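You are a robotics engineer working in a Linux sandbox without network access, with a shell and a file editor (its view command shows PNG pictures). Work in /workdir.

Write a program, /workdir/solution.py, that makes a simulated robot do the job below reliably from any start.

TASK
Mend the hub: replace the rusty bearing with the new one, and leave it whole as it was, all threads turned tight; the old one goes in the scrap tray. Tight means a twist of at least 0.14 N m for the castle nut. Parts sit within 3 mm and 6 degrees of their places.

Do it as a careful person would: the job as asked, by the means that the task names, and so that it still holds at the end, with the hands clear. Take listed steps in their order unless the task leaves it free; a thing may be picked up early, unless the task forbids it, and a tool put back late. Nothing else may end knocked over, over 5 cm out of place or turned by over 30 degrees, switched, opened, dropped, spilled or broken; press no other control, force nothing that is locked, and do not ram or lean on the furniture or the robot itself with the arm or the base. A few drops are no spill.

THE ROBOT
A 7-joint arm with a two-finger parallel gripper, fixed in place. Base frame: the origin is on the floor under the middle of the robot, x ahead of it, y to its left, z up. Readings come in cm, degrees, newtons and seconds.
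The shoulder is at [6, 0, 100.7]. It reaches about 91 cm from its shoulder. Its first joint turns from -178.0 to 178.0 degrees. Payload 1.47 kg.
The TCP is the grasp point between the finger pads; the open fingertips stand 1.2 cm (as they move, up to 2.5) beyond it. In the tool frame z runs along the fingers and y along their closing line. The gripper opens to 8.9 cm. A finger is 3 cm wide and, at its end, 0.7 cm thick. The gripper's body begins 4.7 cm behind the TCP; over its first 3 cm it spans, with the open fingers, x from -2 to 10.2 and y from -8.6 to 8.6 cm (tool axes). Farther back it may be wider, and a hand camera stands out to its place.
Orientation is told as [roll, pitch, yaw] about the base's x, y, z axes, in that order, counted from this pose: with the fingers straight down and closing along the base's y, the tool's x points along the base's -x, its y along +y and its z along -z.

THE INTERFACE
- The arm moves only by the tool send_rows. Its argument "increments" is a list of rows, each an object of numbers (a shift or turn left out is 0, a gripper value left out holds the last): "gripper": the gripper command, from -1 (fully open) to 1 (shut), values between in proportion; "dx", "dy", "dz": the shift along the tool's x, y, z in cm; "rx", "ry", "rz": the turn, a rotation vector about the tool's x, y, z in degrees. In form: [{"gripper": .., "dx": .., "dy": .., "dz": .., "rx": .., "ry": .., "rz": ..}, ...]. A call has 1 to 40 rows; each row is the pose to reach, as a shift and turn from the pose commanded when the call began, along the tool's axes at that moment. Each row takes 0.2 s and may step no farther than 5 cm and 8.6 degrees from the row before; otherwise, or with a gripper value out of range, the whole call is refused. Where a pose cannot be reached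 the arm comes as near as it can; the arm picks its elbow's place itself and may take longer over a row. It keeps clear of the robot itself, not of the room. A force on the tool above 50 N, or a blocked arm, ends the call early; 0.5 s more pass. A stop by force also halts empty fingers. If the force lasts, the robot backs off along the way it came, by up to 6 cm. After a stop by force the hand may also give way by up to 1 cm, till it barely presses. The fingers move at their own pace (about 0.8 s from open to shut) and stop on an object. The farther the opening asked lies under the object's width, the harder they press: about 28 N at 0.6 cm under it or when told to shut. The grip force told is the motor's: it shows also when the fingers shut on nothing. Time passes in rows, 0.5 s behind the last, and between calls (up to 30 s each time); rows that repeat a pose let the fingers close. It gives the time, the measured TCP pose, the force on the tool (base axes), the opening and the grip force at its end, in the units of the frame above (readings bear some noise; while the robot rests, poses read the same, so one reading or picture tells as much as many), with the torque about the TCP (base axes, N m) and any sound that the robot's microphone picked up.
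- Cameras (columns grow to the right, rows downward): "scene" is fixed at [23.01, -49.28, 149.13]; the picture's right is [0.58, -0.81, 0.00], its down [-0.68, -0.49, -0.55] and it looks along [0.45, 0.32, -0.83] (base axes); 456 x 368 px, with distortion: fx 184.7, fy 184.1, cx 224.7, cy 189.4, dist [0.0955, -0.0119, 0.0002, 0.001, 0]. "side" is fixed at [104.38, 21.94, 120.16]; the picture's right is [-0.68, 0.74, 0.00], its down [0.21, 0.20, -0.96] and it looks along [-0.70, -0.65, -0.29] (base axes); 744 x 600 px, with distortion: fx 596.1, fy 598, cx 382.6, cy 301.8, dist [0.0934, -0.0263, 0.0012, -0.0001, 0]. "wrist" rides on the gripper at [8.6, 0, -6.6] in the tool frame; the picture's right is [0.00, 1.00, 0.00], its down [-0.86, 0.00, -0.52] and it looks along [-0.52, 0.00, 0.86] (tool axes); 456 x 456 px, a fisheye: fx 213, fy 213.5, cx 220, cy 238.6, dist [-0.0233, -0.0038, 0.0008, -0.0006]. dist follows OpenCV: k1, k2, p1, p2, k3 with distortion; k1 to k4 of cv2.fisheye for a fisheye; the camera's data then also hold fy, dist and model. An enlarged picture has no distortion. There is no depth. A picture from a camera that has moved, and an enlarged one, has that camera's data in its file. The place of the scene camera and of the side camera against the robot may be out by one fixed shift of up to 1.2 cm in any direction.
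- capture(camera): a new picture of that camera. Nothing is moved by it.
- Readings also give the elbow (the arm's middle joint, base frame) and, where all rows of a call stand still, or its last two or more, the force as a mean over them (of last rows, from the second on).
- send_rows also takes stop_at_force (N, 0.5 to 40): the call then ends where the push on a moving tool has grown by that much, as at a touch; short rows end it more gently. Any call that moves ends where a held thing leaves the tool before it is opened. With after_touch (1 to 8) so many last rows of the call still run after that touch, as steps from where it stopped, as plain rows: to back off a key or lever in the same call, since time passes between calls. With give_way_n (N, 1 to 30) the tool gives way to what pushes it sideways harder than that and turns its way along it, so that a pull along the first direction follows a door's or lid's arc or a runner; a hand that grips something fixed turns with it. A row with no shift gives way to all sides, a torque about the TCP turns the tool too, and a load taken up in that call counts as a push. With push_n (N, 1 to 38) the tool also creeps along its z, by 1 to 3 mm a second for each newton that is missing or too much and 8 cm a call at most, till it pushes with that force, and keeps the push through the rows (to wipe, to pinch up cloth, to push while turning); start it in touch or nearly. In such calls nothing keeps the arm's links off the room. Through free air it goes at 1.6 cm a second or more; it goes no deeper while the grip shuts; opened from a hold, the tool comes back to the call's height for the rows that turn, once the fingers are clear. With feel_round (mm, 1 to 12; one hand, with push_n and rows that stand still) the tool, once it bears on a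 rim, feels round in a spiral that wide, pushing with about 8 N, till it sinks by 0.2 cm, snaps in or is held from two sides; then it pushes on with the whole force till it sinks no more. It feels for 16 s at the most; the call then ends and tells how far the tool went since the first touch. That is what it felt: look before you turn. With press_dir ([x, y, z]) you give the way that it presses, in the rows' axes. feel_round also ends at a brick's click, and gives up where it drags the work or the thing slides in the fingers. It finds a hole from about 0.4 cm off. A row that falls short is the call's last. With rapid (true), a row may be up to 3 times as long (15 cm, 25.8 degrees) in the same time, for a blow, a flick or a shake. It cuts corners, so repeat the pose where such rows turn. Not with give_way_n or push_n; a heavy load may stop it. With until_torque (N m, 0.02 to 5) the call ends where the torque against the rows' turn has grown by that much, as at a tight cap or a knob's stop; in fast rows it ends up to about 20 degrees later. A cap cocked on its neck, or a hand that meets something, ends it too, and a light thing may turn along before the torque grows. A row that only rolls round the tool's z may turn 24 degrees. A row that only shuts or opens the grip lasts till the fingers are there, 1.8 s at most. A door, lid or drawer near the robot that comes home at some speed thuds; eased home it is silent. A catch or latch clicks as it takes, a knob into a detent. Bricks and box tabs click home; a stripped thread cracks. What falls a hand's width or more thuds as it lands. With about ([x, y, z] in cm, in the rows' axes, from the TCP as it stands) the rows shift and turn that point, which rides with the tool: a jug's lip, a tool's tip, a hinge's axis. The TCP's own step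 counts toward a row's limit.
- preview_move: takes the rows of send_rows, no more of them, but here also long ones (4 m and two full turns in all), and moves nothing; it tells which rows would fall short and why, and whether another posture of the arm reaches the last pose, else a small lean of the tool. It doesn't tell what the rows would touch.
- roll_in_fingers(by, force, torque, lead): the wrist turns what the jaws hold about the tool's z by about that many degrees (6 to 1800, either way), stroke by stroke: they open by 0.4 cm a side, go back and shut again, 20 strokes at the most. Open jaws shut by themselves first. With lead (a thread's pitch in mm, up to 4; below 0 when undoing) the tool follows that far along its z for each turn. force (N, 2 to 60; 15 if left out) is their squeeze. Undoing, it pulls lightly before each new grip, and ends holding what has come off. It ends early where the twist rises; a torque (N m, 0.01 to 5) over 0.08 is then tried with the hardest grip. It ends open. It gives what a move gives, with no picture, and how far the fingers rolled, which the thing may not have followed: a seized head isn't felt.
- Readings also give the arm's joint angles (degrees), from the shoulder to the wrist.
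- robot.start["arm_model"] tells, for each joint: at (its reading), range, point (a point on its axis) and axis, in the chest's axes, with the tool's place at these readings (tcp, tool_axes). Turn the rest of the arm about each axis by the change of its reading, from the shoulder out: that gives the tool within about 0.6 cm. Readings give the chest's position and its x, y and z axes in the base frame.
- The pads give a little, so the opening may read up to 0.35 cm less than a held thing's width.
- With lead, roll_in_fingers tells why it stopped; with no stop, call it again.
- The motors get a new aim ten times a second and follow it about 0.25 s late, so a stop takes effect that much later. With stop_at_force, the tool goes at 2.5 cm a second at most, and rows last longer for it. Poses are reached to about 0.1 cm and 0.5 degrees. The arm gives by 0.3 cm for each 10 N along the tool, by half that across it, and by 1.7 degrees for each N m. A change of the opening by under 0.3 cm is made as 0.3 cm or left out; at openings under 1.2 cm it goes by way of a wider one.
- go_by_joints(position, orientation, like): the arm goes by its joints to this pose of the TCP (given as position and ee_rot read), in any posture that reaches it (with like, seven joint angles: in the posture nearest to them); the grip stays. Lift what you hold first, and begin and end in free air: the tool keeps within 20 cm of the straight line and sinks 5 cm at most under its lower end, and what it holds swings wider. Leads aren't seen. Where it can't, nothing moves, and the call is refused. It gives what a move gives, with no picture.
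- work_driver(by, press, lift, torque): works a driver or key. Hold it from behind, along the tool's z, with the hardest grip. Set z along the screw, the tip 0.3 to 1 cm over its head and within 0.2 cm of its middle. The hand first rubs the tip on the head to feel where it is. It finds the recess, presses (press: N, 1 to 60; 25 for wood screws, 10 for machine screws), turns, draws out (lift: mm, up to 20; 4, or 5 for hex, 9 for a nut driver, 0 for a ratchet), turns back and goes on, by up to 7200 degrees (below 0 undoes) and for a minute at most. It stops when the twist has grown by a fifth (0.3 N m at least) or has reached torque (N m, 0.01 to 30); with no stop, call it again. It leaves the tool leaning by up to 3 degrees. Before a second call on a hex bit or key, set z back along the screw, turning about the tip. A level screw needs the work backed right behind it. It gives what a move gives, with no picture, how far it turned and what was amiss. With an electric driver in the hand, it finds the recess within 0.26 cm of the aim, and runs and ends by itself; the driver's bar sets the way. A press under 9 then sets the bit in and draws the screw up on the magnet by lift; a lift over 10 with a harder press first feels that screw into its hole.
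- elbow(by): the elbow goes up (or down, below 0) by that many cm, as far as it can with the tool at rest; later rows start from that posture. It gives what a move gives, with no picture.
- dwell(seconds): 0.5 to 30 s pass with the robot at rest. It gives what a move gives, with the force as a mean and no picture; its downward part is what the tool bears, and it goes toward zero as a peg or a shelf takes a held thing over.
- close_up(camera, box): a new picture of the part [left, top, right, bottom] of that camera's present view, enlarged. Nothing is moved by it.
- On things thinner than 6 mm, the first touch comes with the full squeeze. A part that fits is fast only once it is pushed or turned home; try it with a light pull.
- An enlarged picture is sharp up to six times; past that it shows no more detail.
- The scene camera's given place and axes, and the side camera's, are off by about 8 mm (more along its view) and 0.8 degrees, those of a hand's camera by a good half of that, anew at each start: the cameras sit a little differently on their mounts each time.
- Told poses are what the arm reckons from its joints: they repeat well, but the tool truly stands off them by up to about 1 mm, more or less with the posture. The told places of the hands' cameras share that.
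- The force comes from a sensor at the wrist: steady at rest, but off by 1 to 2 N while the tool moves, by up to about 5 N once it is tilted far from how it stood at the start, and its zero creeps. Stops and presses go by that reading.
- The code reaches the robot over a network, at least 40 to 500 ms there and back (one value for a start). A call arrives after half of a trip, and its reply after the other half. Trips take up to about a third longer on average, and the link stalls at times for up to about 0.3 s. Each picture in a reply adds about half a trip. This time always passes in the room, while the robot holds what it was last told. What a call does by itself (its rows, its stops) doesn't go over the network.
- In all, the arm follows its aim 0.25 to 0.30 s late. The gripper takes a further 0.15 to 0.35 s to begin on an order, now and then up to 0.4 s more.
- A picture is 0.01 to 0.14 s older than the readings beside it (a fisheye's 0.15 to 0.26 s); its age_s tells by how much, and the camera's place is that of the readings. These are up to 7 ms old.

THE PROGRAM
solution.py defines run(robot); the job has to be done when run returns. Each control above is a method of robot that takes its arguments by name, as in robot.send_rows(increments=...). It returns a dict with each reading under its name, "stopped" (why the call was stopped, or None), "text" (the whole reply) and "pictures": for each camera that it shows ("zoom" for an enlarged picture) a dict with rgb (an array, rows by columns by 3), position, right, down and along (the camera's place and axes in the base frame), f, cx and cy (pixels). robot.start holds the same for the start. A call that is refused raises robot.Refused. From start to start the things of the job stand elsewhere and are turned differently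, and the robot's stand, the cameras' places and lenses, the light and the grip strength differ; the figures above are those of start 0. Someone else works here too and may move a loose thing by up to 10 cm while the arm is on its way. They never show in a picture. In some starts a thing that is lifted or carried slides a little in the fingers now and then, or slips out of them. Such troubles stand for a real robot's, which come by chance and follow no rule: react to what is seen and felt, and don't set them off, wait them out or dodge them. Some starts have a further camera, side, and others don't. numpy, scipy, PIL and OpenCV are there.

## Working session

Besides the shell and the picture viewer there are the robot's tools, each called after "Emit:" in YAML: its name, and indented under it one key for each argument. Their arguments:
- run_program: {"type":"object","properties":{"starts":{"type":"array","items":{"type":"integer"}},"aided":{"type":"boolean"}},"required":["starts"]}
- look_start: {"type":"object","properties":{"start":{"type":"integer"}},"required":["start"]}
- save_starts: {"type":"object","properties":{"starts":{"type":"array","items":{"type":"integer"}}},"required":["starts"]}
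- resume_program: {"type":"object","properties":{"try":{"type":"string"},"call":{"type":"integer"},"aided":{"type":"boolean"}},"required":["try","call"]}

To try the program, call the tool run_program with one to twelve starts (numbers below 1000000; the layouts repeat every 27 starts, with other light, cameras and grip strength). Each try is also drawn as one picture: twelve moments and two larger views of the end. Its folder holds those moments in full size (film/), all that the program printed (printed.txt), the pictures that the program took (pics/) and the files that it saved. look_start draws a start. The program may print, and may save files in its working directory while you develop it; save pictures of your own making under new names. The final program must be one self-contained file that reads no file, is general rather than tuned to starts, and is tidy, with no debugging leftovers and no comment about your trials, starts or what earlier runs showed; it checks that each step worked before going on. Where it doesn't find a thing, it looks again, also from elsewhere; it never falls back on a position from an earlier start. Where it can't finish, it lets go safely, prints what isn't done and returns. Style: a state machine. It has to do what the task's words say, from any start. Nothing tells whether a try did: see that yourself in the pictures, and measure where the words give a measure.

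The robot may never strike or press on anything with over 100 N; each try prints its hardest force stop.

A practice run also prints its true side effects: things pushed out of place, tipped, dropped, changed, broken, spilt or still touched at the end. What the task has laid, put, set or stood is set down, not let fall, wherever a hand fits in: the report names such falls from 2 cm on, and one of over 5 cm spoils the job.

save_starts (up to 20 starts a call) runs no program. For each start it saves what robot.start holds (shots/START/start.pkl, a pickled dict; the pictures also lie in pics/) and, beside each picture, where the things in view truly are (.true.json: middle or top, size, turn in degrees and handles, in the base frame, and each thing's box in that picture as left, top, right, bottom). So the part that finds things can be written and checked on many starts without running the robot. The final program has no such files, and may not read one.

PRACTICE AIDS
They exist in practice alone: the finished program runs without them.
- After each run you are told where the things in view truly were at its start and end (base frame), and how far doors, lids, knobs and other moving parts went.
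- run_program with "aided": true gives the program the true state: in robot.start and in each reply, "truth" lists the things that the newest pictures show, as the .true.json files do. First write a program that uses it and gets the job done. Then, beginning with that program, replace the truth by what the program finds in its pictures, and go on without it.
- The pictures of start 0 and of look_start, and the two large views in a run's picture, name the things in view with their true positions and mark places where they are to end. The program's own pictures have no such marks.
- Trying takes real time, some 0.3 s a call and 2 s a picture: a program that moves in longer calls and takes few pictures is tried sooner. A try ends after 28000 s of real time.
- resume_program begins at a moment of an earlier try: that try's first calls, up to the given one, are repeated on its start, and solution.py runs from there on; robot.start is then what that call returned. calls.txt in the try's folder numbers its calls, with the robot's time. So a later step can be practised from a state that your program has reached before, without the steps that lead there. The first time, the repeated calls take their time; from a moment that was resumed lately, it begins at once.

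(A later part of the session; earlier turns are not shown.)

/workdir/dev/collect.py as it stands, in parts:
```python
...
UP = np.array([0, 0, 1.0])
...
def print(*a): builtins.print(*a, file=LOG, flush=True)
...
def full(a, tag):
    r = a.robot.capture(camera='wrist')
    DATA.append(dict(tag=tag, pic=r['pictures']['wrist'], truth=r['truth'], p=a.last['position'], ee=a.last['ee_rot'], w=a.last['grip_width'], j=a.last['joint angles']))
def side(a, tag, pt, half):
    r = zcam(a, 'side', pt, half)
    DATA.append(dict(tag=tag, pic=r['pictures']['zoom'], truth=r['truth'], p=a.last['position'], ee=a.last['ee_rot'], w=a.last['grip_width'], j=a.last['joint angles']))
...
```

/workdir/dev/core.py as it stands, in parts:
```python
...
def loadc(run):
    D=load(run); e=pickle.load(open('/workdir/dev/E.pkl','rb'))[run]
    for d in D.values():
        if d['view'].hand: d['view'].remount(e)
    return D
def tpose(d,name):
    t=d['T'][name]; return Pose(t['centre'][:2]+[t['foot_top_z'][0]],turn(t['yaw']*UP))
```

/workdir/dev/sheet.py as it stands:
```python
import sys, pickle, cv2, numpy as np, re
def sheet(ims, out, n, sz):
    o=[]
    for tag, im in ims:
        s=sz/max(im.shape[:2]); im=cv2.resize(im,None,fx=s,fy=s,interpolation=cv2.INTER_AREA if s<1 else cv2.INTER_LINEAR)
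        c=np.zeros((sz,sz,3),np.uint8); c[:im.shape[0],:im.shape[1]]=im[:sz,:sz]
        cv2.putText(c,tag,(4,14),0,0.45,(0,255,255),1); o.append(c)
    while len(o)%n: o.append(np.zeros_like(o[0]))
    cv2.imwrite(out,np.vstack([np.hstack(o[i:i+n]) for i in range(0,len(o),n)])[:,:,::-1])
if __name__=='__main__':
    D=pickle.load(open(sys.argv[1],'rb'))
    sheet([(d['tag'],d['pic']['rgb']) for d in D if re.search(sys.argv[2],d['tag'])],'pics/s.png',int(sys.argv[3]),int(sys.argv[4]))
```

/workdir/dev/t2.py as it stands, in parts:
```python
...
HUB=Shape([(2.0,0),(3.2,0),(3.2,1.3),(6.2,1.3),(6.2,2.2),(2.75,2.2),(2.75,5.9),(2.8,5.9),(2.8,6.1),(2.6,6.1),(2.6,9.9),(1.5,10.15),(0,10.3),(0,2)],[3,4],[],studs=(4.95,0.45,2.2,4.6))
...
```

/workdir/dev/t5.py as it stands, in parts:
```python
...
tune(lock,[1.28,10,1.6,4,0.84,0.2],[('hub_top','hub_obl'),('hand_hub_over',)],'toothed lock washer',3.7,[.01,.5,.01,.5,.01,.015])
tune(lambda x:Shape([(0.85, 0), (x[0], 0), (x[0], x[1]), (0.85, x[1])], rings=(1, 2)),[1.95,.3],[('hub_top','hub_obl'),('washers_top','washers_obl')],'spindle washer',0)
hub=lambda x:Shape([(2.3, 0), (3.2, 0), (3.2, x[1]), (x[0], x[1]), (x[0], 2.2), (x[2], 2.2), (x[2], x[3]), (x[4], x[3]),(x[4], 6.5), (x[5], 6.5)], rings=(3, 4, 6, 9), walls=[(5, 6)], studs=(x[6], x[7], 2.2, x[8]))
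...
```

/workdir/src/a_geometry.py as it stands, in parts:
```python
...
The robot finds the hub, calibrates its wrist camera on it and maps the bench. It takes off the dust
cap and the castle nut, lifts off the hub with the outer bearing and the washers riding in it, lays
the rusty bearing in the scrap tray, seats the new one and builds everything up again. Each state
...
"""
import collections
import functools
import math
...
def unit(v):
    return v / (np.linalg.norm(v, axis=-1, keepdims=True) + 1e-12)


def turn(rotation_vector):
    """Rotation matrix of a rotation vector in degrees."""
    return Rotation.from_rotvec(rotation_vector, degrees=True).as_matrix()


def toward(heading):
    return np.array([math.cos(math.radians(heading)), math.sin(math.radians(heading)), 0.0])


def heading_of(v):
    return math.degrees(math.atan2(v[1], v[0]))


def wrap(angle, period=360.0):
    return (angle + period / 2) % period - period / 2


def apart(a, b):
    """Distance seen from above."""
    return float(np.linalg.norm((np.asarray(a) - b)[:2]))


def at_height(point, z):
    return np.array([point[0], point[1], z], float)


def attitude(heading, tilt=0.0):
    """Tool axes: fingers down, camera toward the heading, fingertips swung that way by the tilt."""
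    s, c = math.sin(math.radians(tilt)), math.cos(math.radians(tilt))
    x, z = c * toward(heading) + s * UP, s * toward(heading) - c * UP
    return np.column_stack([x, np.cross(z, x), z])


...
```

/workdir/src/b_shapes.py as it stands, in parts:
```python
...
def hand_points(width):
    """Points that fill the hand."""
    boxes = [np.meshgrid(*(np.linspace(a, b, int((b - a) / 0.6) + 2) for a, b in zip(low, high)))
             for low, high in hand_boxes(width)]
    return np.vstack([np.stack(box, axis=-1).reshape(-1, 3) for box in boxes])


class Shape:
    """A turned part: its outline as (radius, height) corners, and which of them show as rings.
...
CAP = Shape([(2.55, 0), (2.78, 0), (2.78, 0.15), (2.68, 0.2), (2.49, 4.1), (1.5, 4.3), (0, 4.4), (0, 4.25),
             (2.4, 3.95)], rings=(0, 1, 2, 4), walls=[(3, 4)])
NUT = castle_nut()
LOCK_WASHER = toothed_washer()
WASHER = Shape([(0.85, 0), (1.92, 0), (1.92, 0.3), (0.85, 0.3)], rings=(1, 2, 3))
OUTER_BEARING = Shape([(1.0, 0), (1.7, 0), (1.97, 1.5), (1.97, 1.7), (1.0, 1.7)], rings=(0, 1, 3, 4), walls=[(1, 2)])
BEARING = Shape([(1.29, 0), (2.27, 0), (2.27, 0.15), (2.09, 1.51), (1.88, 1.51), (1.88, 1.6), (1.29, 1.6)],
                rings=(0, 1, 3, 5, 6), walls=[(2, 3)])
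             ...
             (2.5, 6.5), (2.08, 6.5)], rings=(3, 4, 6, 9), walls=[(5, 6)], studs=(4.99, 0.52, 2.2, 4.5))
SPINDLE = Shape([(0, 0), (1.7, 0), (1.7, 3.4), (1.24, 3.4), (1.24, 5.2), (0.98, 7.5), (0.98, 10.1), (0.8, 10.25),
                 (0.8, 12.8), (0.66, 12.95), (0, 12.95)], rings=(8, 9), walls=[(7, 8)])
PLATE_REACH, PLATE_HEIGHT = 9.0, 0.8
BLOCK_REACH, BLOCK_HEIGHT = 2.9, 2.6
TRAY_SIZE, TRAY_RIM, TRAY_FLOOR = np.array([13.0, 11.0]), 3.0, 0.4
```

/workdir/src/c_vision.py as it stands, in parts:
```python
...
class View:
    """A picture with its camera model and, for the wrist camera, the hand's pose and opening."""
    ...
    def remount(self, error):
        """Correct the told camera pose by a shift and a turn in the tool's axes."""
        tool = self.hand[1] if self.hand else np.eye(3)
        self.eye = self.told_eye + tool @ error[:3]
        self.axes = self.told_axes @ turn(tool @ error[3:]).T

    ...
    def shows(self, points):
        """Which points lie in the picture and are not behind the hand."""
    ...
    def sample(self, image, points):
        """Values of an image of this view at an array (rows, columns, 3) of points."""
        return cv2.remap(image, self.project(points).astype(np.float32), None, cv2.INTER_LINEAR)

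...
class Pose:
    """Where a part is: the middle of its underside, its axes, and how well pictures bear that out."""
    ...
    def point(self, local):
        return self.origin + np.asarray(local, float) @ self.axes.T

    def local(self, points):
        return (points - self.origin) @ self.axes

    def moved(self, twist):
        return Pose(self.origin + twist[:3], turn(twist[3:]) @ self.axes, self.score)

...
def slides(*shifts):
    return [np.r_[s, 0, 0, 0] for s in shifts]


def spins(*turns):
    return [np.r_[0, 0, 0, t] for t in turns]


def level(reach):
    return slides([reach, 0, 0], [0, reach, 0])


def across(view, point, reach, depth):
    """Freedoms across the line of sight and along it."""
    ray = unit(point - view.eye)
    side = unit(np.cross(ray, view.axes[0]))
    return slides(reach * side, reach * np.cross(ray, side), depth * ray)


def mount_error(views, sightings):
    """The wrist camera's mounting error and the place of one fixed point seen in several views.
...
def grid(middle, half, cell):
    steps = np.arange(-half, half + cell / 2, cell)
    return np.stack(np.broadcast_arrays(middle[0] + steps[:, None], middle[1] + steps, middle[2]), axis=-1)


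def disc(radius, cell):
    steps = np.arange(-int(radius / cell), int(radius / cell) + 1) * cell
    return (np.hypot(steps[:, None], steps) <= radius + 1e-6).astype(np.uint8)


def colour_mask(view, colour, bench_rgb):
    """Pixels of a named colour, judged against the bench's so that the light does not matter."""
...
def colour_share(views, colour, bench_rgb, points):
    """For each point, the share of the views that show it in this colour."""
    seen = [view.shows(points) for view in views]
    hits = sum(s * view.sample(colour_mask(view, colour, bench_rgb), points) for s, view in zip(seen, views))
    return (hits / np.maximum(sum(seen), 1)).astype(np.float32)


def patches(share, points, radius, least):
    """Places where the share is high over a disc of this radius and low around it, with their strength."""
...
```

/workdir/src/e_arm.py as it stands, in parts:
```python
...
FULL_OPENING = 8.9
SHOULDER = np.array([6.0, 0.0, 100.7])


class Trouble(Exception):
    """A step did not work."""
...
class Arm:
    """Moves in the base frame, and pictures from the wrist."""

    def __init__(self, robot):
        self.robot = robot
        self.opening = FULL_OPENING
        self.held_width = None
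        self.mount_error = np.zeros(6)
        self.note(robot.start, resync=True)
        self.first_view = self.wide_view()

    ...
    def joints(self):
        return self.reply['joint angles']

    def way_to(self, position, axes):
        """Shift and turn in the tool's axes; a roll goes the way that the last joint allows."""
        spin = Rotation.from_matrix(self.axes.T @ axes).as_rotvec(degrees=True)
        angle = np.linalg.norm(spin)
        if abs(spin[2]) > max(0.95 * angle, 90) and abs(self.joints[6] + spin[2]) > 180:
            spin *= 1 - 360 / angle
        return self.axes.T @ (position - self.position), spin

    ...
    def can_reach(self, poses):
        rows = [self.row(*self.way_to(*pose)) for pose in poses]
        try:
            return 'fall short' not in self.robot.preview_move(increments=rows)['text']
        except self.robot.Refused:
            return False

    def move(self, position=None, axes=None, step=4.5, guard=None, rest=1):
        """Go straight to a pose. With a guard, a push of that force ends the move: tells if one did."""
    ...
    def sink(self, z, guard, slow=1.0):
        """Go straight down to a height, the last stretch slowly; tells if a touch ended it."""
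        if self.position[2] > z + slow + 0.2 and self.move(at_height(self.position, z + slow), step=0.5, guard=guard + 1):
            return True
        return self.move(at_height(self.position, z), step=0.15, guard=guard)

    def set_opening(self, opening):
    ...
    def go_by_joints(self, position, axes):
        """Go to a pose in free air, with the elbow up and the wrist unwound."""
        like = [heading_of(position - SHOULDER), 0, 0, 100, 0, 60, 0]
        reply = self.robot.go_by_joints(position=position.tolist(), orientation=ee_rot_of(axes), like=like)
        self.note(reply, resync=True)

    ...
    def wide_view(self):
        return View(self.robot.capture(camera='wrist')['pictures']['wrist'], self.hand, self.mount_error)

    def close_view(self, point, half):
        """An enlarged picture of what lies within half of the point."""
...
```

View /workdir/pics/s.png

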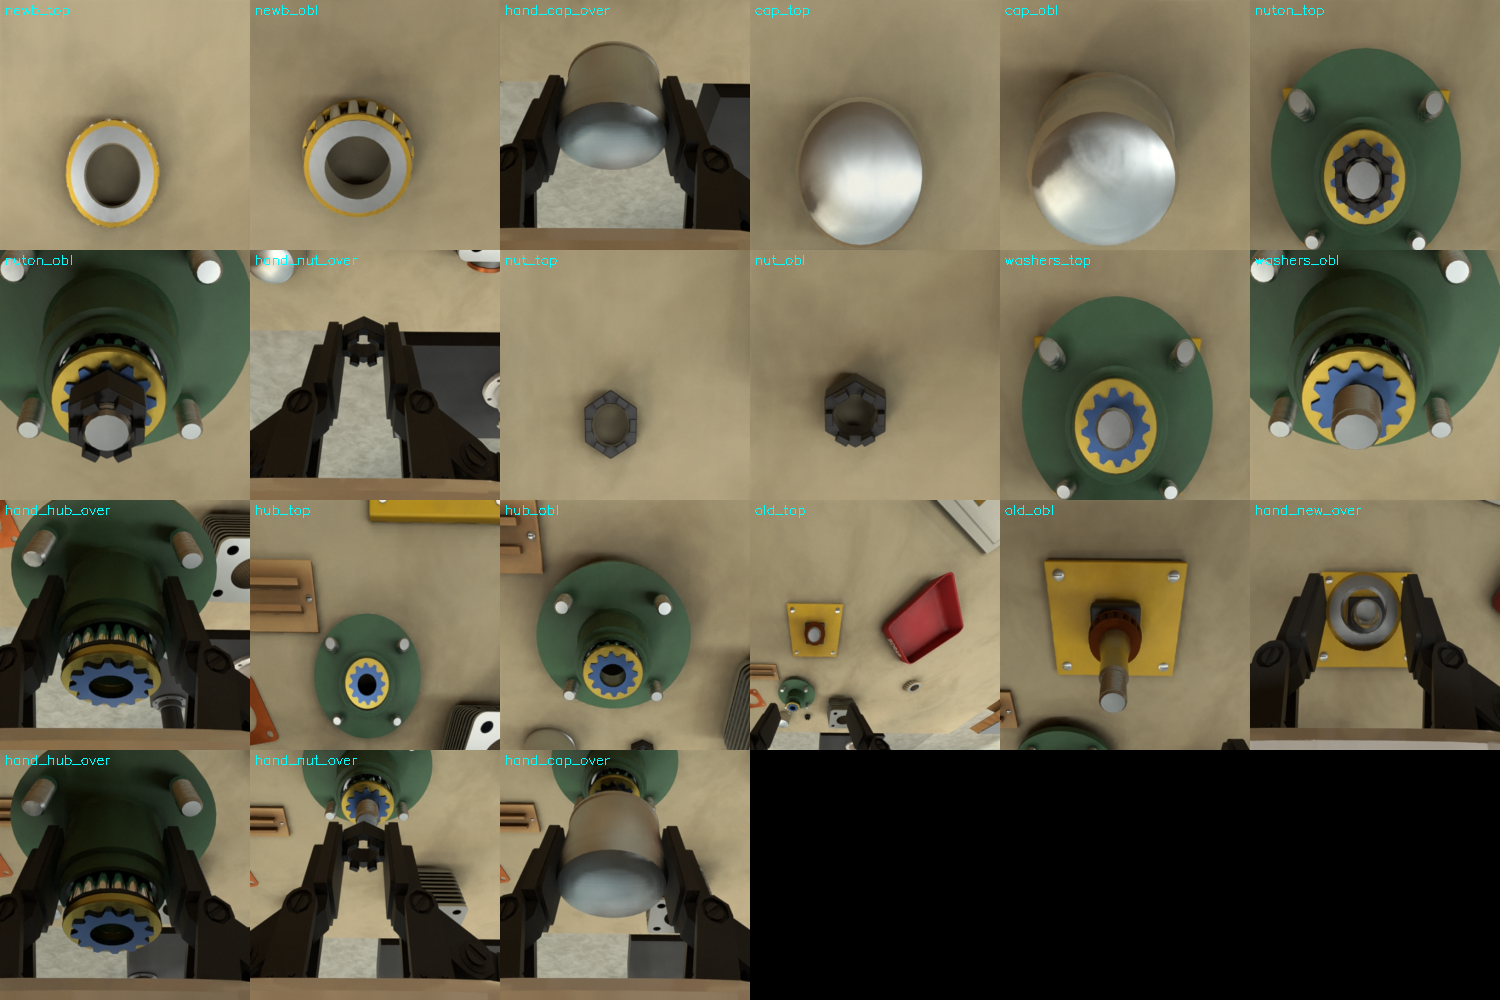

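```bash
cd /workdir/dev && cat t2.py; grep -h "EV slide" ../runs/020_*/log.txt | cut -c1-110 | head -40; cat > t9.py <<'E'
from core import *
rng=np.random.default_rng(1)
N=dict(cap=('dust cap',CAP),nut=('castle nut',NUT),hub=('flanged hub body',HUB),old=('rusty bearing',BEARING),new=('new bearing',BEARING))
for run in('021_start18','021_start10'):
    D=loadc(run)
    for tag,d in D.items():
        if not tag.startswith('hand_') or 'down' in tag: continue
        name,sh=N[tag.split('_')[1]]
        if name not in d['T']: continue
        P=tpose(d,name); P.origin[2]=d['T'][name]['centre'][2]-sh.height/2
        v=d['view']; x,y,z=v.hand[1].T
        o=[]
        for k in range(3):
            g=P.moved(np.r_[rng.uniform(-.4,.4)*x+rng.uniform(-.4,.4)*z,rng.uniform(-4,4)*y])
            p=fit([v],sh,g,slides(.7*x,.15*y,.7*z)+spins(7*y)+(spins(5*UP) if sh in(NUT,HUB) else []))
            h=unit(np.cross(UP,y)*FLAT)
            e=p.point(sh.height/2*UP)-P.point(sh.height/2*UP)
            o.append('%5.2f %5.2f %5.2f t%.0f s%.2f'%(e@h,e@y,e[2],p.tilt,p.score))
        print('%-16s'%tag,d['T'][name]['tilt'],' | '.join(o))
E
python t9.py
```

```text
from core import *
np.set_printoptions(precision=2,suppress=True,linewidth=170)
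HUB=Shape([(2.0,0),(3.2,0),(3.2,1.3),(6.2,1.3),(6.2,2.2),(2.75,2.2),(2.75,5.9),(2.8,5.9),(2.8,6.1),(2.6,6.1),(2.6,9.9),(1.5,10.15),(0,10.3),(0,2)],[3,4],[],studs=(4.95,0.45,2.2,4.6))
E={}
for run in ('021_start18','021_start10','021_start2'):
    D=load(run)
    h=D['cal0']['T']['flanged hub body']; H=np.array(h['centre'][:2]+[77.4])
    V=[D['cal%d'%k]['view'] for k in range(6)]
    S=[fit([v],HUB,Pose(H,turn(h['yaw']*UP)),across(v,H,1.2,1)).point([0,0,2.2]) for v in V]
    e,X,m=mount_error(V,S); print(run,e,X,H,round(m,3)); E[run]=e
    for v,s in zip(V,S):
        t=v.hand[1]; print('    ',v.eye+t@e[:3]+turn(t@e[3:])@(s-v.eye)-X)
pickle.dump(E,open('E.pkl','wb'))
EV slide old lift [ 0.16  0.06 -0.16  2.    1.  ] t 271.3 w 4.39
EV slide nut down [ 0.05  0.07 -0.25  0.    0.  ] t 387.8 w 2.39
EV slide nut lift [ 6.00e-02  1.00e-02 -2.27e+00  1.40e+01  0.00e+00] t 219.5 w 1.8
EV slide new over [ 0.04  0.01 -0.7   6.84  1.  ] t 313.1 w 4.2
EV slide hub down [ 0.01 -0.02 -0.39  1.    0.  ] t 351.6 w 5.48
EV slide nut over [-0.06  0.06 -0.31  0.    0.  ] t 373.2 w 2.4
EV slide cap over [ 0.06  0.1  -0.93  0.    0.  ] t 19.2 w 5.49
hand_cap_grip    0 -0.01  0.10 -0.03 t0 s0.54 | -0.01  0.11 -0.03 t0 s0.53 | -0.02  0.11 -0.04 t0 s0.53
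hand_cap_lift    0  0.00  0.09 -0.00 t1 s0.50 |  0.00  0.09 -0.00 t1 s0.50 | -0.00  0.09 -0.01 t1 s0.50
hand_cap_over    0  0.08  0.04 -0.02 t0 s0.53 |  0.07  0.04 -0.02 t0 s0.53 |  0.07  0.04 -0.02 t0 s0.53
hand_nut_grip    0 -0.21  0.01 -0.29 t3 s0.20 | -0.21  0.02 -0.30 t3 s0.20 | -0.19  0.01 -0.27 t3 s0.20
hand_nut_lift    0 -0.16  0.01 -0.20 t2 s0.25 | -0.16  0.01 -0.19 t2 s0.25 | -0.14  0.01 -0.17 t2 s0.25
hand_nut_over    1 -0.23  0.09 -0.26 t3 s0.29 | -0.21  0.09 -0.24 t2 s0.29 | -0.20  0.09 -0.23 t2 s0.29
hand_hub_grip    0 -0.02  0.09 -0.07 t0 s0.43 | -0.02  0.08 -0.07 t0 s0.43 | -0.01  0.08 -0.07 t0 s0.43
hand_hub_lift    1  0.03  0.05 -0.04 t1 s0.46 |  0.03  0.05 -0.04 t1 s0.46 |  0.03  0.05 -0.03 t1 s0.46
hand_hub_over    1  0.03  0.10 -0.07 t1 s0.45 |  0.03  0.09 -0.07 t1 s0.45 |  0.03  0.10 -0.07 t1 s0.45
hand_old_grip    0 -0.01  0.10  0.04 t3 s0.21 |  0.95 -0.26  0.69 t7 s0.27 |  0.05  0.16  0.68 t3 s0.19
hand_old_lift    0  0.01  0.06 -0.04 t0 s0.50 |  0.01  0.06 -0.04 t0 s0.50 |  0.01  0.06 -0.04 t0 s0.50
hand_old_over    0 -0.00  0.07 -0.14 t0 s0.45 | -0.00  0.07 -0.14 t1 s0.45 | -0.00  0.07 -0.14 t1 s0.45
hand_new_grip    0  0.07  0.05  0.01 t0 s0.73 |  0.07  0.06  0.01 t1 s0.73 |  0.07  0.05  0.01 t1 s0.73
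hand_new_lift    0  0.04  0.08 -0.04 t1 s0.71 |  0.04  0.08 -0.05 t1 s0.71 |  0.05  0.08 -0.05 t1 s0.71
hand_new_over    0 -0.01  0.00 -0.05 t2 s0.62 | -0.01  0.00 -0.05 t2 s0.62 | -0.01  0.00 -0.05 t2 s0.62
hand_hub_grip+   0 -0.02  0.09 -0.08 t0 s0.43 | -0.02  0.09 -0.08 t0 s0.43 | -0.02  0.09 -0.08 t0 s0.43
hand_hub_lift+   0  0.01  0.04 -0.06 t0 s0.42 |  0.01  0.03 -0.06 t0 s0.42 |  0.01  0.04 -0.05 t0 s0.42
hand_hub_over+   0  0.07  0.07 -0.03 t0 s0.43 |  0.07  0.07 -0.03 t0 s0.43 |  0.07  0.07 -0.03 t0 s0.43
hand_nut_grip+   0 -0.08  0.09 -0.10 t0 s0.19 | -0.08  0.09 -0.11 t1 s0.19 | -0.10  0.09 -0.12 t0 s0.18
hand_nut_lift+   0 -0.16  0.09 -0.21 t2 s0.27 | -0.11  0.09 -0.17 t2 s0.27 | -0.14  0.09 -0.19 t2 s0.27
hand_nut_over+   0 -0.12  0.01 -0.16 t1 s0.27 | -0.10  0.01 -0.15 t1 s0.27 | -0.16  0.02 -0.21 t2 s0.27
hand_cap_grip+   0  0.00  0.04 -0.05 t0 s0.47 |  0.00  0.04 -0.06 t0 s0.47 |  0.00  0.04 -0.05 t0 s0.47
hand_cap_lift+   0  0.05  0.02  0.01 t0 s0.53 |  0.05  0.02  0.01 t0 s0.53 |  0.05  0.02  0.01 t0 s0.53
hand_cap_over+   0  0.01  0.07  0.02 t1 s0.50 |  0.01  0.07  0.02 t1 s0.50 |  0.01  0.07  0.02 t1 s0.50
hand_cap_grip    1  0.05  0.04  0.02 t0 s0.52 |  0.05  0.04  0.02 t0 s0.52 |  0.06  0.04  0.02 t0 s0.52
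hand_cap_lift    0  0.05  0.03 -0.01 t1 s0.50 |  0.05  0.03 -0.01 t1 s0.50 |  0.05  0.03 -0.00 t1 s0.50
hand_cap_over    0  0.07  0.08 -0.01 t0 s0.54 |  0.07  0.07 -0.01 t0 s0.54 |  0.07  0.07 -0.01 t0 s0.54
hand_nut_grip    2 -0.21 -0.01 -0.28 t3 s0.18 | -0.22 -0.00 -0.27 t0 s0.16 | -0.19 -0.02 -0.26 t3 s0.18
hand_nut_lift    2 -0.34  0.04 -0.27 t3 s0.22 | -0.34  0.04 -0.27 t3 s0.22 | -0.34  0.04 -0.27 t3 s0.22
hand_nut_over    1 -0.20  0.06 -0.23 t2 s0.28 | -0.22  0.06 -0.25 t2 s0.28 | -0.23  0.04 -0.24 t2 s0.28
hand_hub_grip    0 -0.01 -0.01  0.02 t0 s0.44 | -0.01 -0.01  0.02 t0 s0.44 | -0.01 -0.01  0.02 t0 s0.44
hand_hub_lift    1 -0.02  0.04 -0.04 t1 s0.45 | -0.02  0.04 -0.04 t1 s0.45 | -0.02  0.03 -0.06 t1 s0.45
hand_hub_over    1 -0.01  0.02 -0.09 t1 s0.44 | -0.01  0.02 -0.09 t1 s0.44 | -0.01  0.02 -0.09 t1 s0.44
hand_old_grip    0 -0.04  0.00  0.52 t4 s0.18 | -0.07  0.05 -0.05 t0 s0.21 | -0.07  0.05 -0.05 t0 s0.21
hand_old_lift    1 -0.03  0.08 -0.01 t0 s0.46 | -0.03  0.08 -0.01 t0 s0.46 | -0.03  0.08 -0.02 t0 s0.46
hand_old_over    1 -0.04  0.08 -0.10 t1 s0.42 | -0.04  0.08 -0.10 t1 s0.42 | -0.04  0.08 -0.10 t1 s0.42
hand_new_grip    0  0.02  0.03 -0.01 t0 s0.72 |  0.02  0.03 -0.01 t0 s0.72 |  0.02  0.03 -0.01 t0 s0.72
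hand_new_lift    0 -0.01  0.02  0.02 t1 s0.70 | -0.01  0.02  0.02 t1 s0.70 | -0.01  0.02  0.02 t0 s0.70
hand_new_over    0 -0.05  0.06  0.01 t2 s0.61 | -0.05  0.06  0.02 t2 s0.61 | -0.05  0.06  0.01 t2 s0.61
hand_hub_grip+   0 -0.01 -0.00 -0.06 t0 s0.40 | -0.01 -0.00 -0.08 t0 s0.40 | -0.01 -0.00 -0.07 t0 s0.40
hand_hub_lift+   0 -0.01  0.09 -0.01 t0 s0.42 | -0.01  0.09 -0.01 t0 s0.42 | -0.01  0.09 -0.01 t0 s0.42
hand_hub_over+   0 -0.00  0.12 -0.03 t1 s0.41 | -0.01  0.12 -0.03 t1 s0.42 | -0.00  0.12 -0.03 t1 s0.42
hand_nut_grip+   0 -0.17 -0.02 -0.18 t0 s0.17 | -0.17 -0.01 -0.17 t0 s0.17 | -0.13 -0.01 -0.14 t1 s0.17
hand_nut_lift+   0 -0.17  0.05 -0.27 t2 s0.29 | -0.18  0.05 -0.27 t2 s0.29 | -0.18  0.05 -0.28 t2 s0.29
hand_nut_over+   1 -0.23  0.06 -0.23 t1 s0.27 | -0.21  0.06 -0.21 t1 s0.26 | -0.22  0.06 -0.23 t1 s0.27
hand_cap_grip+   0 -0.01  0.12  0.00 t0 s0.43 | -0.01  0.12 -0.00 t0 s0.43 | -0.01  0.12  0.00 t0 s0.43
hand_cap_lift+   0  0.03  0.06 -0.01 t0 s0.54 |  0.03  0.06 -0.01 t0 s0.54 |  0.03  0.06 -0.01 t0 s0.54
hand_cap_over+   0 -0.02  0.04 -0.01 t1 s0.49 | -0.05  0.04 -0.02 t0 s0.49 | -0.05  0.04 -0.02 t0 s0.49
```

```bash
cd /workdir && python - <<'E'
import re
p='src/b_shapes.py'; s=open(p).read()
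s=s.replace('''SPINDLE = Shape(''','''RIDERS = Shape([(0.85, 5.8), (1.97, 5.8), (1.97, 8.0), (0.85, 8.0)], rings=(2,))  # what rides in the hub
SPINDLE = Shape(''')
open(p,'w').write(s)
E
cat > src/d_bench.py <<'E'
# ------------------------------------------------------------- bench model

@dataclasses.dataclass(eq=False)
class Part:
    """A loose part and what is known of it."""

    name: str
    shape: Shape
    colour: str
    seat: float             # height of its underside over the bench when it is mounted
    width: float            # opening of the fingers that hold it
    grip_height: float      # height of the fingertips over its underside
    least_score: float      # a fit below this is something else
    period: float = 0.0     # it looks the same after this turn; 0 for a round part
    phase: float = 0.0      # heading, from its yaw, that suits the fingers
    lies: tuple = ('upright', 'inverted', 'sideways')
    touch: float = 3.0      # force that tells that it has been set down
    pose: Pose = None
    last_seen: np.ndarray = None

    def middle(self, pose):
        return pose.point(self.shape.height / 2 * UP)

    def lowest(self, pose):
        return float(pose.point(self.shape.points)[:, 2].min())

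    def spin(self, pose, angle):
        """The freedom to turn about its own axis, if that shows."""
        return spins(min(angle, self.period / 2) * pose.axes[:, 2]) if self.period else []

    def resting(self, lie, place, heading=0.0):
        """Its pose when it lies that way on a level place."""
        axes = turn(heading * UP) @ turn([0, {'upright': 0, 'sideways': 90, 'inverted': 180}[lie], 0])
        rise = self.width / 2 if lie == 'sideways' else self.shape.height / 2
        return Pose(place + rise * UP - self.shape.height / 2 * axes[:, 2], axes)


class Bench:
    """How high things stand around the spindle, seen from above."""

    CELL = 0.5
    MARGINS = (0.0, 0.5, 1.0, 1.5)

    def __init__(self, foot):
        self.z = foot[2]
        self.foot = foot
        self.points = grid(foot, 44, self.CELL)
        self.clutter = np.zeros(self.points.shape[:2], np.float32)
        self.tray = None

    def cells(self, points):
        index = np.round((points[..., :2] - self.points[0, 0, :2]) / self.CELL).astype(int)
        index = np.clip(index, 0, len(self.clutter) - 1)
        return index[..., 0], index[..., 1]

    def distances(self, middle):
        return np.linalg.norm(self.points[..., :2] - middle[:2], axis=-1)

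    def carve(self, views, bench_rgb):
        """A place is free from that height on where some view shows bare bench through it."""
        masks = [colour_mask(view, 'thing', bench_rgb) for view in views]
        filled = np.ones(self.clutter.shape, bool)
        self.clutter[:] = 0
        for height in (0.3, *range(1, 10), *range(10, 30, 2)):
            points = self.points[filled][None] + height * UP
            free = sum(view.shows(points) & (view.sample(mask, points) < 0.5) for view, mask in zip(views, masks))
            filled[filled] = free[0] == 0
            self.clutter[filled] = height + 0.7
            if not filled.any():
                break
        self.clutter = cv2.morphologyEx(self.clutter, cv2.MORPH_CLOSE, disc(1.0, self.CELL))
        self.clutter[(self.distances(self.foot) <= PLATE_REACH) & (self.clutter > 0)] = PLATE_HEIGHT
        self.clutter[self.distances(self.foot) <= BLOCK_REACH] = BLOCK_HEIGHT

    def in_tray(self, points, margin=0.0):
        return np.all(np.abs(self.tray.local(points)[..., :2]) <= TRAY_SIZE / 2 + margin, axis=-1)

    def forget(self, where):
        """Take something that is known by its shape out of the clutter."""
        self.clutter[where & (self.distances(self.foot) > PLATE_REACH - 0.5)] = 0

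    def heights(self, placed):
        """The clutter with the tray and these (shape, pose) pairs standing on it."""
        heights = self.clutter.copy()
        if self.tray:
            heights[self.in_tray(self.points, 0.1)] = TRAY_RIM
            heights[self.in_tray(self.points, -0.5)] = TRAY_FLOOR
        for shape, pose in placed:
            for middle, radius in shape.discs:
                top = pose.point(middle)[2] - self.z + radius * math.sin(math.radians(pose.tilt))
                covered = self.distances(pose.point(middle)) <= radius + 0.1
                heights[covered] = np.maximum(heights[covered], top)
        return heights

    def grown(self, placed):
        """The heights, widened by each of the margins."""
        heights = self.heights(placed)
        return [cv2.dilate(heights, disc(margin, self.CELL)) for margin in self.MARGINS]

    def underside(self, position, axes, opening):
        """How low the hand hangs over each place."""
        points = position + hand_points(round(opening, 1)) @ axes.T
        lowest = np.full(self.clutter.shape, 99, np.float32)
        np.minimum.at(lowest, self.cells(points), points[:, 2] - self.z)
        return lowest

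    def room(self, grown, position, axes, opening):
        """The widest margin that the hand keeps from everything; below 0, the more so the more it is in the way."""
        lowest = self.underside(position, axes, opening)
        overlaps = [np.maximum(heights - lowest, 0)[heights > 0].sum() for heights in grown]
        kept = [margin for margin, overlap in zip(self.MARGINS, overlaps) if overlap == 0]
        return max(kept, default=-1 - math.log1p(overlaps[0]))


E
sed -i 's/^import collections$/import collections\nimport dataclasses/' src/a_geometry.py
cat > src/f_site.py <<'E'
# ----------------------------------------------------------------- looking

USUAL_BENCH_HEIGHT = 74.0
HUB_SEAT, FLANGE_TOP = 3.4, 2.2
TRAVEL_HEIGHT = 18.0
LOOK_HEIGHT = 34.0

# Poses about the hub: (turn, tilt, back, aside, height).
CALIBRATION_POSES = ((0, 20, 25, 0, 34), (0, 50, 22, 0, 26), (70, 15, 8, -12, 28), (0, 30, 10, 0, 22),
                     (0, 0, 8.6, 0, 24), (-70, 15, 8, 12, 28))
SURVEY_POSES = ((-50, 20, 18, 20, 28), (0, 10, 25, 0, 30), (50, 20, 18, -20, 28), (0, 20, 8, 0, 30))
FURTHER_POSES = ((-30, 0, 6, 24, 24), (0, 0, 30, 16, 24), (0, 0, 30, -16, 24), (30, 0, 6, -24, 24))


class Site:
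    """What the robot knows of the bench, and the looking that keeps it up to date."""

    def __init__(self, arm):
        self.arm = arm
        self.cap = Part('dust cap', CAP, 'steel', 9.3, 5.48, 1.1, 0.25)
        self.nut = Part('castle nut', NUT, 'black', 11.45, 2.4, 0.3, 0.12, period=60, phase=30)
        self.lock_washer = Part('toothed washer', LOCK_WASHER, 'blue', 11.2, 3.1, 0.0, 0.3, period=30, phase=0,
                                lies=('upright',))
        self.washer = Part('spindle washer', WASHER, 'brass', 10.9, 3.84, 0.0, 0.3, lies=('upright',))
        self.outer_bearing = Part('outer bearing', OUTER_BEARING, 'steel', 9.2, 3.9, 0.9, 0.25)
        self.hub = Part('hub', HUB, 'green', HUB_SEAT, 5.47, 3.0, 0.22, period=90, lies=('upright',), touch=7.0)
        self.old_bearing = Part('rusty bearing', BEARING, 'rust', 3.4, 4.45, 0.15, 0.2, lies=('upright', 'sideways'))
        self.new_bearing = Part('new bearing', BEARING, 'steel', 3.4, 4.45, 0.15, 0.33)
        self.riders = [self.outer_bearing, self.washer, self.lock_washer]
        self.parts = [self.cap, self.nut, *self.riders, self.hub, self.old_bearing, self.new_bearing]
        self.bench = None
        self.bench_rgb = None
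        self.heading = None
        self.views = []

    # -- what is known

    def on_spindle(self, part):
        return part.pose is not None and part.pose.tilt < 45 and apart(part.pose.origin, self.bench.foot) < 0.6

    def above_seat(self, part):
        return part.pose.origin[2] - self.bench.z - part.seat

    def seated(self, part):
        return self.on_spindle(part) and abs(self.above_seat(part)) < 0.3

    def seat_pose(self, part, yaw=0.0):
        return Pose(self.bench.foot + part.seat * UP, turn(yaw * UP))

    def placed(self, but=None):
        """Shapes and poses of what is known; a part is left out with all that shares its axis."""
        placed = [(SPINDLE, Pose(self.bench.foot))] + [(p.shape, p.pose) for p in self.parts if p.pose and p is not but]
        if self.hub.pose:
            placed.append((RIDERS, self.hub.pose))
        return [item for item in placed if not (but and but.pose and apart(item[1].origin, but.pose.origin) < 0.6)]

    # -- getting about

    def travel(self, position, axes, height=TRAVEL_HEIGHT):
        """Go up to where nothing is in the way, across, and down again with care."""
        arm, safe = self.arm, self.bench.z + height
        if apart(arm.position, position) > 1.0 or np.linalg.norm(arm.way_to(position, axes)[1]) > 10:
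            if arm.position[2] < safe - 0.1:
                arm.move(at_height(arm.position, safe), step=2.5)
            arm.move(at_height(position, max(position[2], safe)), axes)
        else:
            arm.move(at_height(position, max(position[2], arm.position[2])), axes)
        if arm.position[2] > position[2] + 0.1 and arm.sink(position[2], guard=6, slow=0):
            raise Trouble('something is in the way')

    def pose_about(self, point, turned, tilt, back, aside, height):
        position = point - back * toward(self.heading) + aside * toward(self.heading + 90)
        return at_height(position, self.bench.z + height), attitude(self.heading + turned, tilt)

    def go_home(self):
        """Stand back from the hub with the elbow up and the wrist unwound."""
        home = self.pose_about(self.bench.foot, *CALIBRATION_POSES[0])
        self.travel(home[0], self.arm.axes)
        self.arm.go_by_joints(*home)

    def straighten_arm(self):
        if max(abs(self.arm.joints[2]), abs(self.arm.joints[4])) > 45:
            self.go_home()

    # -- the hub, the camera and the bench

    def hub_guesses(self):
        """Green patches in the pictures at hand, then in pictures from all round."""
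        arm = self.arm
        views = [View(p) for name, p in arm.robot.start['pictures'].items() if name != 'wrist'] + [arm.first_view]
        yield from self.green_patches(views)
        for heading in (0, -45, -90, -135, 45, 90, 135):
            arm.go_by_joints(at_height(arm.shoulder + 38 * toward(heading), USUAL_BENCH_HEIGHT + 38),
                             attitude(heading, 35))
            yield from self.green_patches([arm.wide_view()])

    def green_patches(self, views):
        points = grid(at_height(self.arm.shoulder, USUAL_BENCH_HEIGHT + HUB_SEAT + FLANGE_TOP), 80, 1.0)
        share = sum(colour_share([v], 'green', np.median(v.rgb[v.rgb.max(2) > 25], 0), points) for v in views)
        found = patches(share / len(views), points, HUB.radius, 0.12)
        return [point for point, _ in found if 30 < apart(point, self.arm.shoulder) < 76][:2]

    def find_hub(self):
        arm = self.arm
        for guess in self.hub_guesses():
            azimuth = heading_of(guess - arm.shoulder)
            arm.go_by_joints(at_height(guess - 22 * toward(azimuth), USUAL_BENCH_HEIGHT + LOOK_HEIGHT),
                             attitude(azimuth, 35))
            for flange in self.green_patches([arm.wide_view()]):
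                view = arm.close_view(flange, 11)
                starts = [Pose(flange - FLANGE_TOP * UP, turn((azimuth + yaw) * UP)) for yaw in (-30, 0, 30)]
                freedoms = across(view, flange, 2.0, 3.0) + spins(15 * UP)
                pose = max((self.fit_capped_hub([view], start, freedoms) for start in starts), key=lambda p: p.score)
                if pose.score > self.hub.least_score:
                    return self.set_hub(pose)
        raise Trouble('the hub was not found')

    def fit_capped_hub(self, views, pose, freedoms):
        for _ in range(2):
            cap = Pose(pose.origin + (self.cap.seat - HUB_SEAT) * UP)
            pose = fit(views, HUB, pose, freedoms, [(CAP, cap)])
            freedoms = 0.4 * np.array(freedoms)
        return pose

    def set_hub(self, pose):
        azimuth = heading_of(pose.origin - self.arm.shoulder)
        self.heading = azimuth + wrap(pose.yaw - azimuth, 90)
        self.bench = Bench(pose.origin - HUB_SEAT * UP)
        self.hub.pose = self.seat_pose(self.hub, self.heading)
        self.cap.pose = self.seat_pose(self.cap)

    def calibrate(self):
        """Learn how the wrist camera sits on its mount from views of the flange from all sides."""
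        arm, hub = self.arm, self.hub.pose
        flange = hub.point(FLANGE_TOP * UP)
        arm.mount_error = np.zeros(6)
        close, sightings, self.views = [], [], []
        for about in CALIBRATION_POSES:
            self.travel(*self.pose_about(hub.origin, *about))
            view = arm.close_view(flange, 9)
            pose = self.fit_capped_hub([view], hub, across(view, flange, 1.5, 1.2) + spins(3 * UP))
            if pose.score > self.hub.least_score:
                close.append(view)
                sightings.append(pose.point(FLANGE_TOP * UP))
            self.views.append(arm.wide_view())
        error, flange, miss = mount_error(close, sightings)
        if len(close) < 5 or miss > 0.12:
            raise Trouble('the views of the hub do not agree')
        arm.mount_error = error
        for view in close + self.views:
            view.remount(error)
        pose = self.fit_capped_hub(close, Pose(flange - FLANGE_TOP * UP, hub.axes), spins(3 * UP))
        self.set_hub(pose)

    def survey(self, poses=SURVEY_POSES, keep=False):
        """Look over the bench and map what stands on it."""
        bench = self.bench
        self.views = self.views if keep else []
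        for about in poses:
            pose = self.pose_about(bench.foot, *about)
            if apart(pose[0], self.arm.shoulder) > NEAREST and self.arm.can_reach([pose]):
                self.travel(*pose)
                self.views.append(self.arm.wide_view())
        near = grid(bench.foot - 10 * toward(self.heading), 20, 2.0)
        self.bench_rgb = np.median(np.vstack([v.sample(v.rgb, near)[v.shows(near)] for v in self.views]), 0)
        bench.carve(self.views, self.bench_rgb)
        self.see_tray(self.views)
        for part in self.parts:
            if part.pose:
                self.note(part, part.pose)

    def see_tray(self, views):
        """Find the red tray in these views; tells if they show it whole."""
        bench = self.bench
        share = colour_share(views, 'red', self.bench_rgb, bench.points + 0.8 * TRAY_RIM * UP)
        red = cv2.morphologyEx((share > 0.6).astype(np.uint8), cv2.MORPH_OPEN, disc(0.5, bench.CELL))
        count, labels = cv2.connectedComponents(red)
        for label in range(1, count):
            middle, size, angle = cv2.minAreaRect(bench.points[labels == label][:, :2].astype(np.float32))
            if np.all(np.abs(sorted(size, reverse=True) - TRAY_SIZE) < 2.2):
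                bench.tray = Pose([*middle, bench.z], turn((angle + 90 * (size[0] < size[1])) * UP))
                bench.forget(bench.in_tray(bench.points, 1.5))
                return True
        return False

    def see_axis(self, tilt=0.0, beside=0.0, height=TRAVEL_HEIGHT):
        """Measure the spindle's axis from straight above, with the hand as it will work there."""
        arm, bench = self.arm, self.bench
        back = max((attitude(0, tilt) @ CAMERA_PLACE)[0], beside)
        self.travel(*self.pose_about(bench.foot, 0, tilt, back, 0, height), height)
        if self.on_spindle(self.cap) or self.on_spindle(self.nut):
            view = arm.close_view(self.hub.middle(self.hub.pose), 8)
            pose = self.fit_capped_hub([view], self.hub.pose, level(0.3) + spins(5 * UP))
        else:
            view = arm.close_view(bench.foot + SPINDLE.height * UP, 2.5)
            pose = fit([view], SPINDLE, Pose(bench.foot), level(0.2))
        if pose.score < 0.22:
            raise Trouble('the spindle cannot be made out')
        mounted = [part for part in self.parts if self.on_spindle(part)]
        bench.foot = at_height(pose.origin, bench.z)
        for part in mounted:
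            part.pose.origin[:2] = bench.foot[:2]

    # -- the parts

    def note(self, part, pose):
        part.pose, part.last_seen = pose, pose.origin
        self.bench.forget(self.bench.distances(part.middle(pose)) <= part.shape.radius + 1.5)

    def look(self, part, guess, reach=0.8):
        """Look at the place where the part should be; tells if it is there."""
        view = self.arm.close_view(part.middle(guess), part.shape.radius + reach + 1)
        part.pose = guess
        if self.on_spindle(part):
            freedoms = slides(reach * UP)
            others = [(SPINDLE, Pose(self.bench.foot))]
        else:
            freedoms = level(reach) + (spins(15 * UP) if 45 < guess.tilt < 135 else [])
            others = self.placed(but=part)
        pose = fit([view], part.shape, guess, freedoms + part.spin(guess, 30), others)
        part.pose = None
        if pose.score >= part.least_score:
            self.note(part, pose)
        return part.pose is not None

    def viewpoints(self, point):
        """Free poses from which a place is seen, each from another side."""
        grown = self.bench.grown(self.placed())
        for turned, tilt, back in ((0, 0, -2), (0, 40, 14), (70, 0, -2), (-70, 0, -2), (60, 40, 14), (-60, 40, 14),
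                                   (0, 55, 25), (0, -10, -6)):
            heading = self.heading + turned
            pose = at_height(point - back * toward(heading), self.bench.z + TRAVEL_HEIGHT), attitude(heading, tilt)
            if (apart(pose[0], self.arm.shoulder) > NEAREST and self.bench.room(grown, *pose, FULL_OPENING) >= 1
                    and self.arm.can_reach([pose])):
                yield pose

    def look_from_above(self, part, guess):
        """Go and look at the place where the part should be, from a second side too if need be."""
        for pose in itertools.islice(self.viewpoints(part.middle(guess)), 2):
            self.travel(*pose)
            if self.look(part, guess):
                return True
        return False

    def examine(self, part, place):
        """The pose in which the part best explains what two close views show at a place."""
        views = []
        for pose in itertools.islice(self.viewpoints(place), 2):
            self.travel(*pose)
            views.append(self.arm.close_view(place + part.shape.height / 2 * UP, part.shape.radius + 3))
        best, others = Pose(place), self.placed(but=part)
        for lie in part.lies:
            for heading in range(0, 360, 45) if lie == 'sideways' else (0,):
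                start = part.resting(lie, place, heading)
                yaw = spins(25 * UP) if lie == 'sideways' else part.spin(start, 45)
                pose = fit(views, part.shape, start, level(1.5) + slides(0.6 * UP) + yaw, others)
                lean = spins([10, 0, 0], [0, 10, 0], [0, 0, 10])
                pose = fit(views, part.shape, pose, level(0.3) + slides(0.3 * UP) + lean, others)
                best = max(best, pose, key=lambda p: p.score)
        return best

    def likely_places(self, part, colour):
        """Where the survey shows a patch of the part's size in this colour, the most likely first."""
        bench = self.bench
        ground = np.minimum(bench.heights([]), 1.0)
        if self.hub.pose:
            ground[bench.distances(self.hub.pose.origin) < HUB.radius] = self.hub.pose.origin[2] - bench.z + FLANGE_TOP
        points = bench.points + ground[..., None] * UP
        share = colour_share(self.views, colour, self.bench_rgb, points + part.shape.height / 2 * UP)
        known = [p for p in self.parts if p.pose and p is not self.hub]
        near = bench.foot if part.last_seen is None else part.last_seen
        places = [(point, strength - apart(point, near) / 150) for point, strength in
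                  patches(share, points, part.shape.radius, 0.15)
                  if apart(point, bench.foot) > 2 and all(apart(point, p.pose.origin) > p.shape.radius for p in known)]
        return [point for point, _ in sorted(places, key=lambda place: -place[1])]

    def search(self, part):
        """Find a part wherever it lies: on the spindle, on the hub, in the tray or on the bench."""
        part.pose = None
        if part.last_seen is not None and apart(part.last_seen, self.bench.foot) < 4:
            if self.look_from_above(part, self.seat_pose(part).moved(np.r_[0.3 * UP, 0, 0, 0])):
                return
        tried = []
        for poses, colour in ((SURVEY_POSES, part.colour), (FURTHER_POSES, part.colour), ((), 'thing')):
            if part.last_seen is not None or tried or poses is not SURVEY_POSES:
                self.survey(poses, keep=poses is not SURVEY_POSES)
            fresh = [p for p in self.likely_places(part, colour) if all(apart(p, t) > 1.5 for t in tried)]
            for place in fresh[:4]:
                tried.append(place)
                pose = self.examine(part, place)
                if pose.score >= part.least_score:
                    return self.note(part, pose)
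        raise Trouble(f'the {part.name} was not found')


E
python - <<'E'
p='/workdir/src/e_arm.py'; s=open(p).read()
s=s.replace('''SHOULDER = np.array([6.0, 0.0, 100.7])
''','''CAMERA_PLACE = np.array([8.6, 0.0, -6.6])
NEAREST, FARTHEST = 33.0, 67.0  # distances from the shoulder between which the hand works freely
''')
s=s.replace('''        self.opening = FULL_OPENING
        self.held''','''        self.shoulder = np.add(robot.start['chest position'], robot.start['arm_model']['point'][1])
        self.opening = FULL_OPENING
        self.held''')
s=s.replace('position - SHOULDER','position - self.shoulder')
s=s.replace('''        if self.position[2] > z + slow + 0.2 and self.move(at_height(self.position, z + slow), step=0.5, guard=guard + 1):
            return True
        return self.move(at_height(self.position, z), step=0.15, guard=guard)
''','''        if self.position[2] > z + slow and self.move(at_height(self.position, z + slow), step=0.5, guard=guard + 1):
            return True
        return slow > 0 and self.move(at_height(self.position, z), step=0.15, guard=guard)
''')
open(p,'w').write(s)
E
sed -i 's/^import functools$/import functools\nimport itertools/' src/a_geometry.py
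grep -h "roll\|come off\|torque asked" runs/020_start10/log.txt | cut -c1-600; tail -3 runs/020_start10/log.txt | cut -c1-400
```

```text
t: 208.5 | p [65.7,-30.44,89.84] | r [-0.1,-0.1,-44.0] | F [-0.5,0.0,-0.1] | T [0.01,-0.08,0.0] | w 2.4 | ff 27.5 | fingers rolled: -530.0 | strokes: 4 | stopped: it has come off its thread and is still held
t: 530.9 | p [65.73,-30.41,89.01] | r [-0.1,0.4,49.0] | F [0.0,0.1,0.1] | mF [0.03,0.1,0.19] | T [-0.03,0.01,-0.01] | w 3.64 | ff 0.0 | fingers rolled: 309.0 | strokes: 4 | stopped: the twist at the wrist rose to the torque asked for
   T dust cap [65.9, -30.4, 85.5] -135.0 0 [83.3, 87.7]
DONE
```

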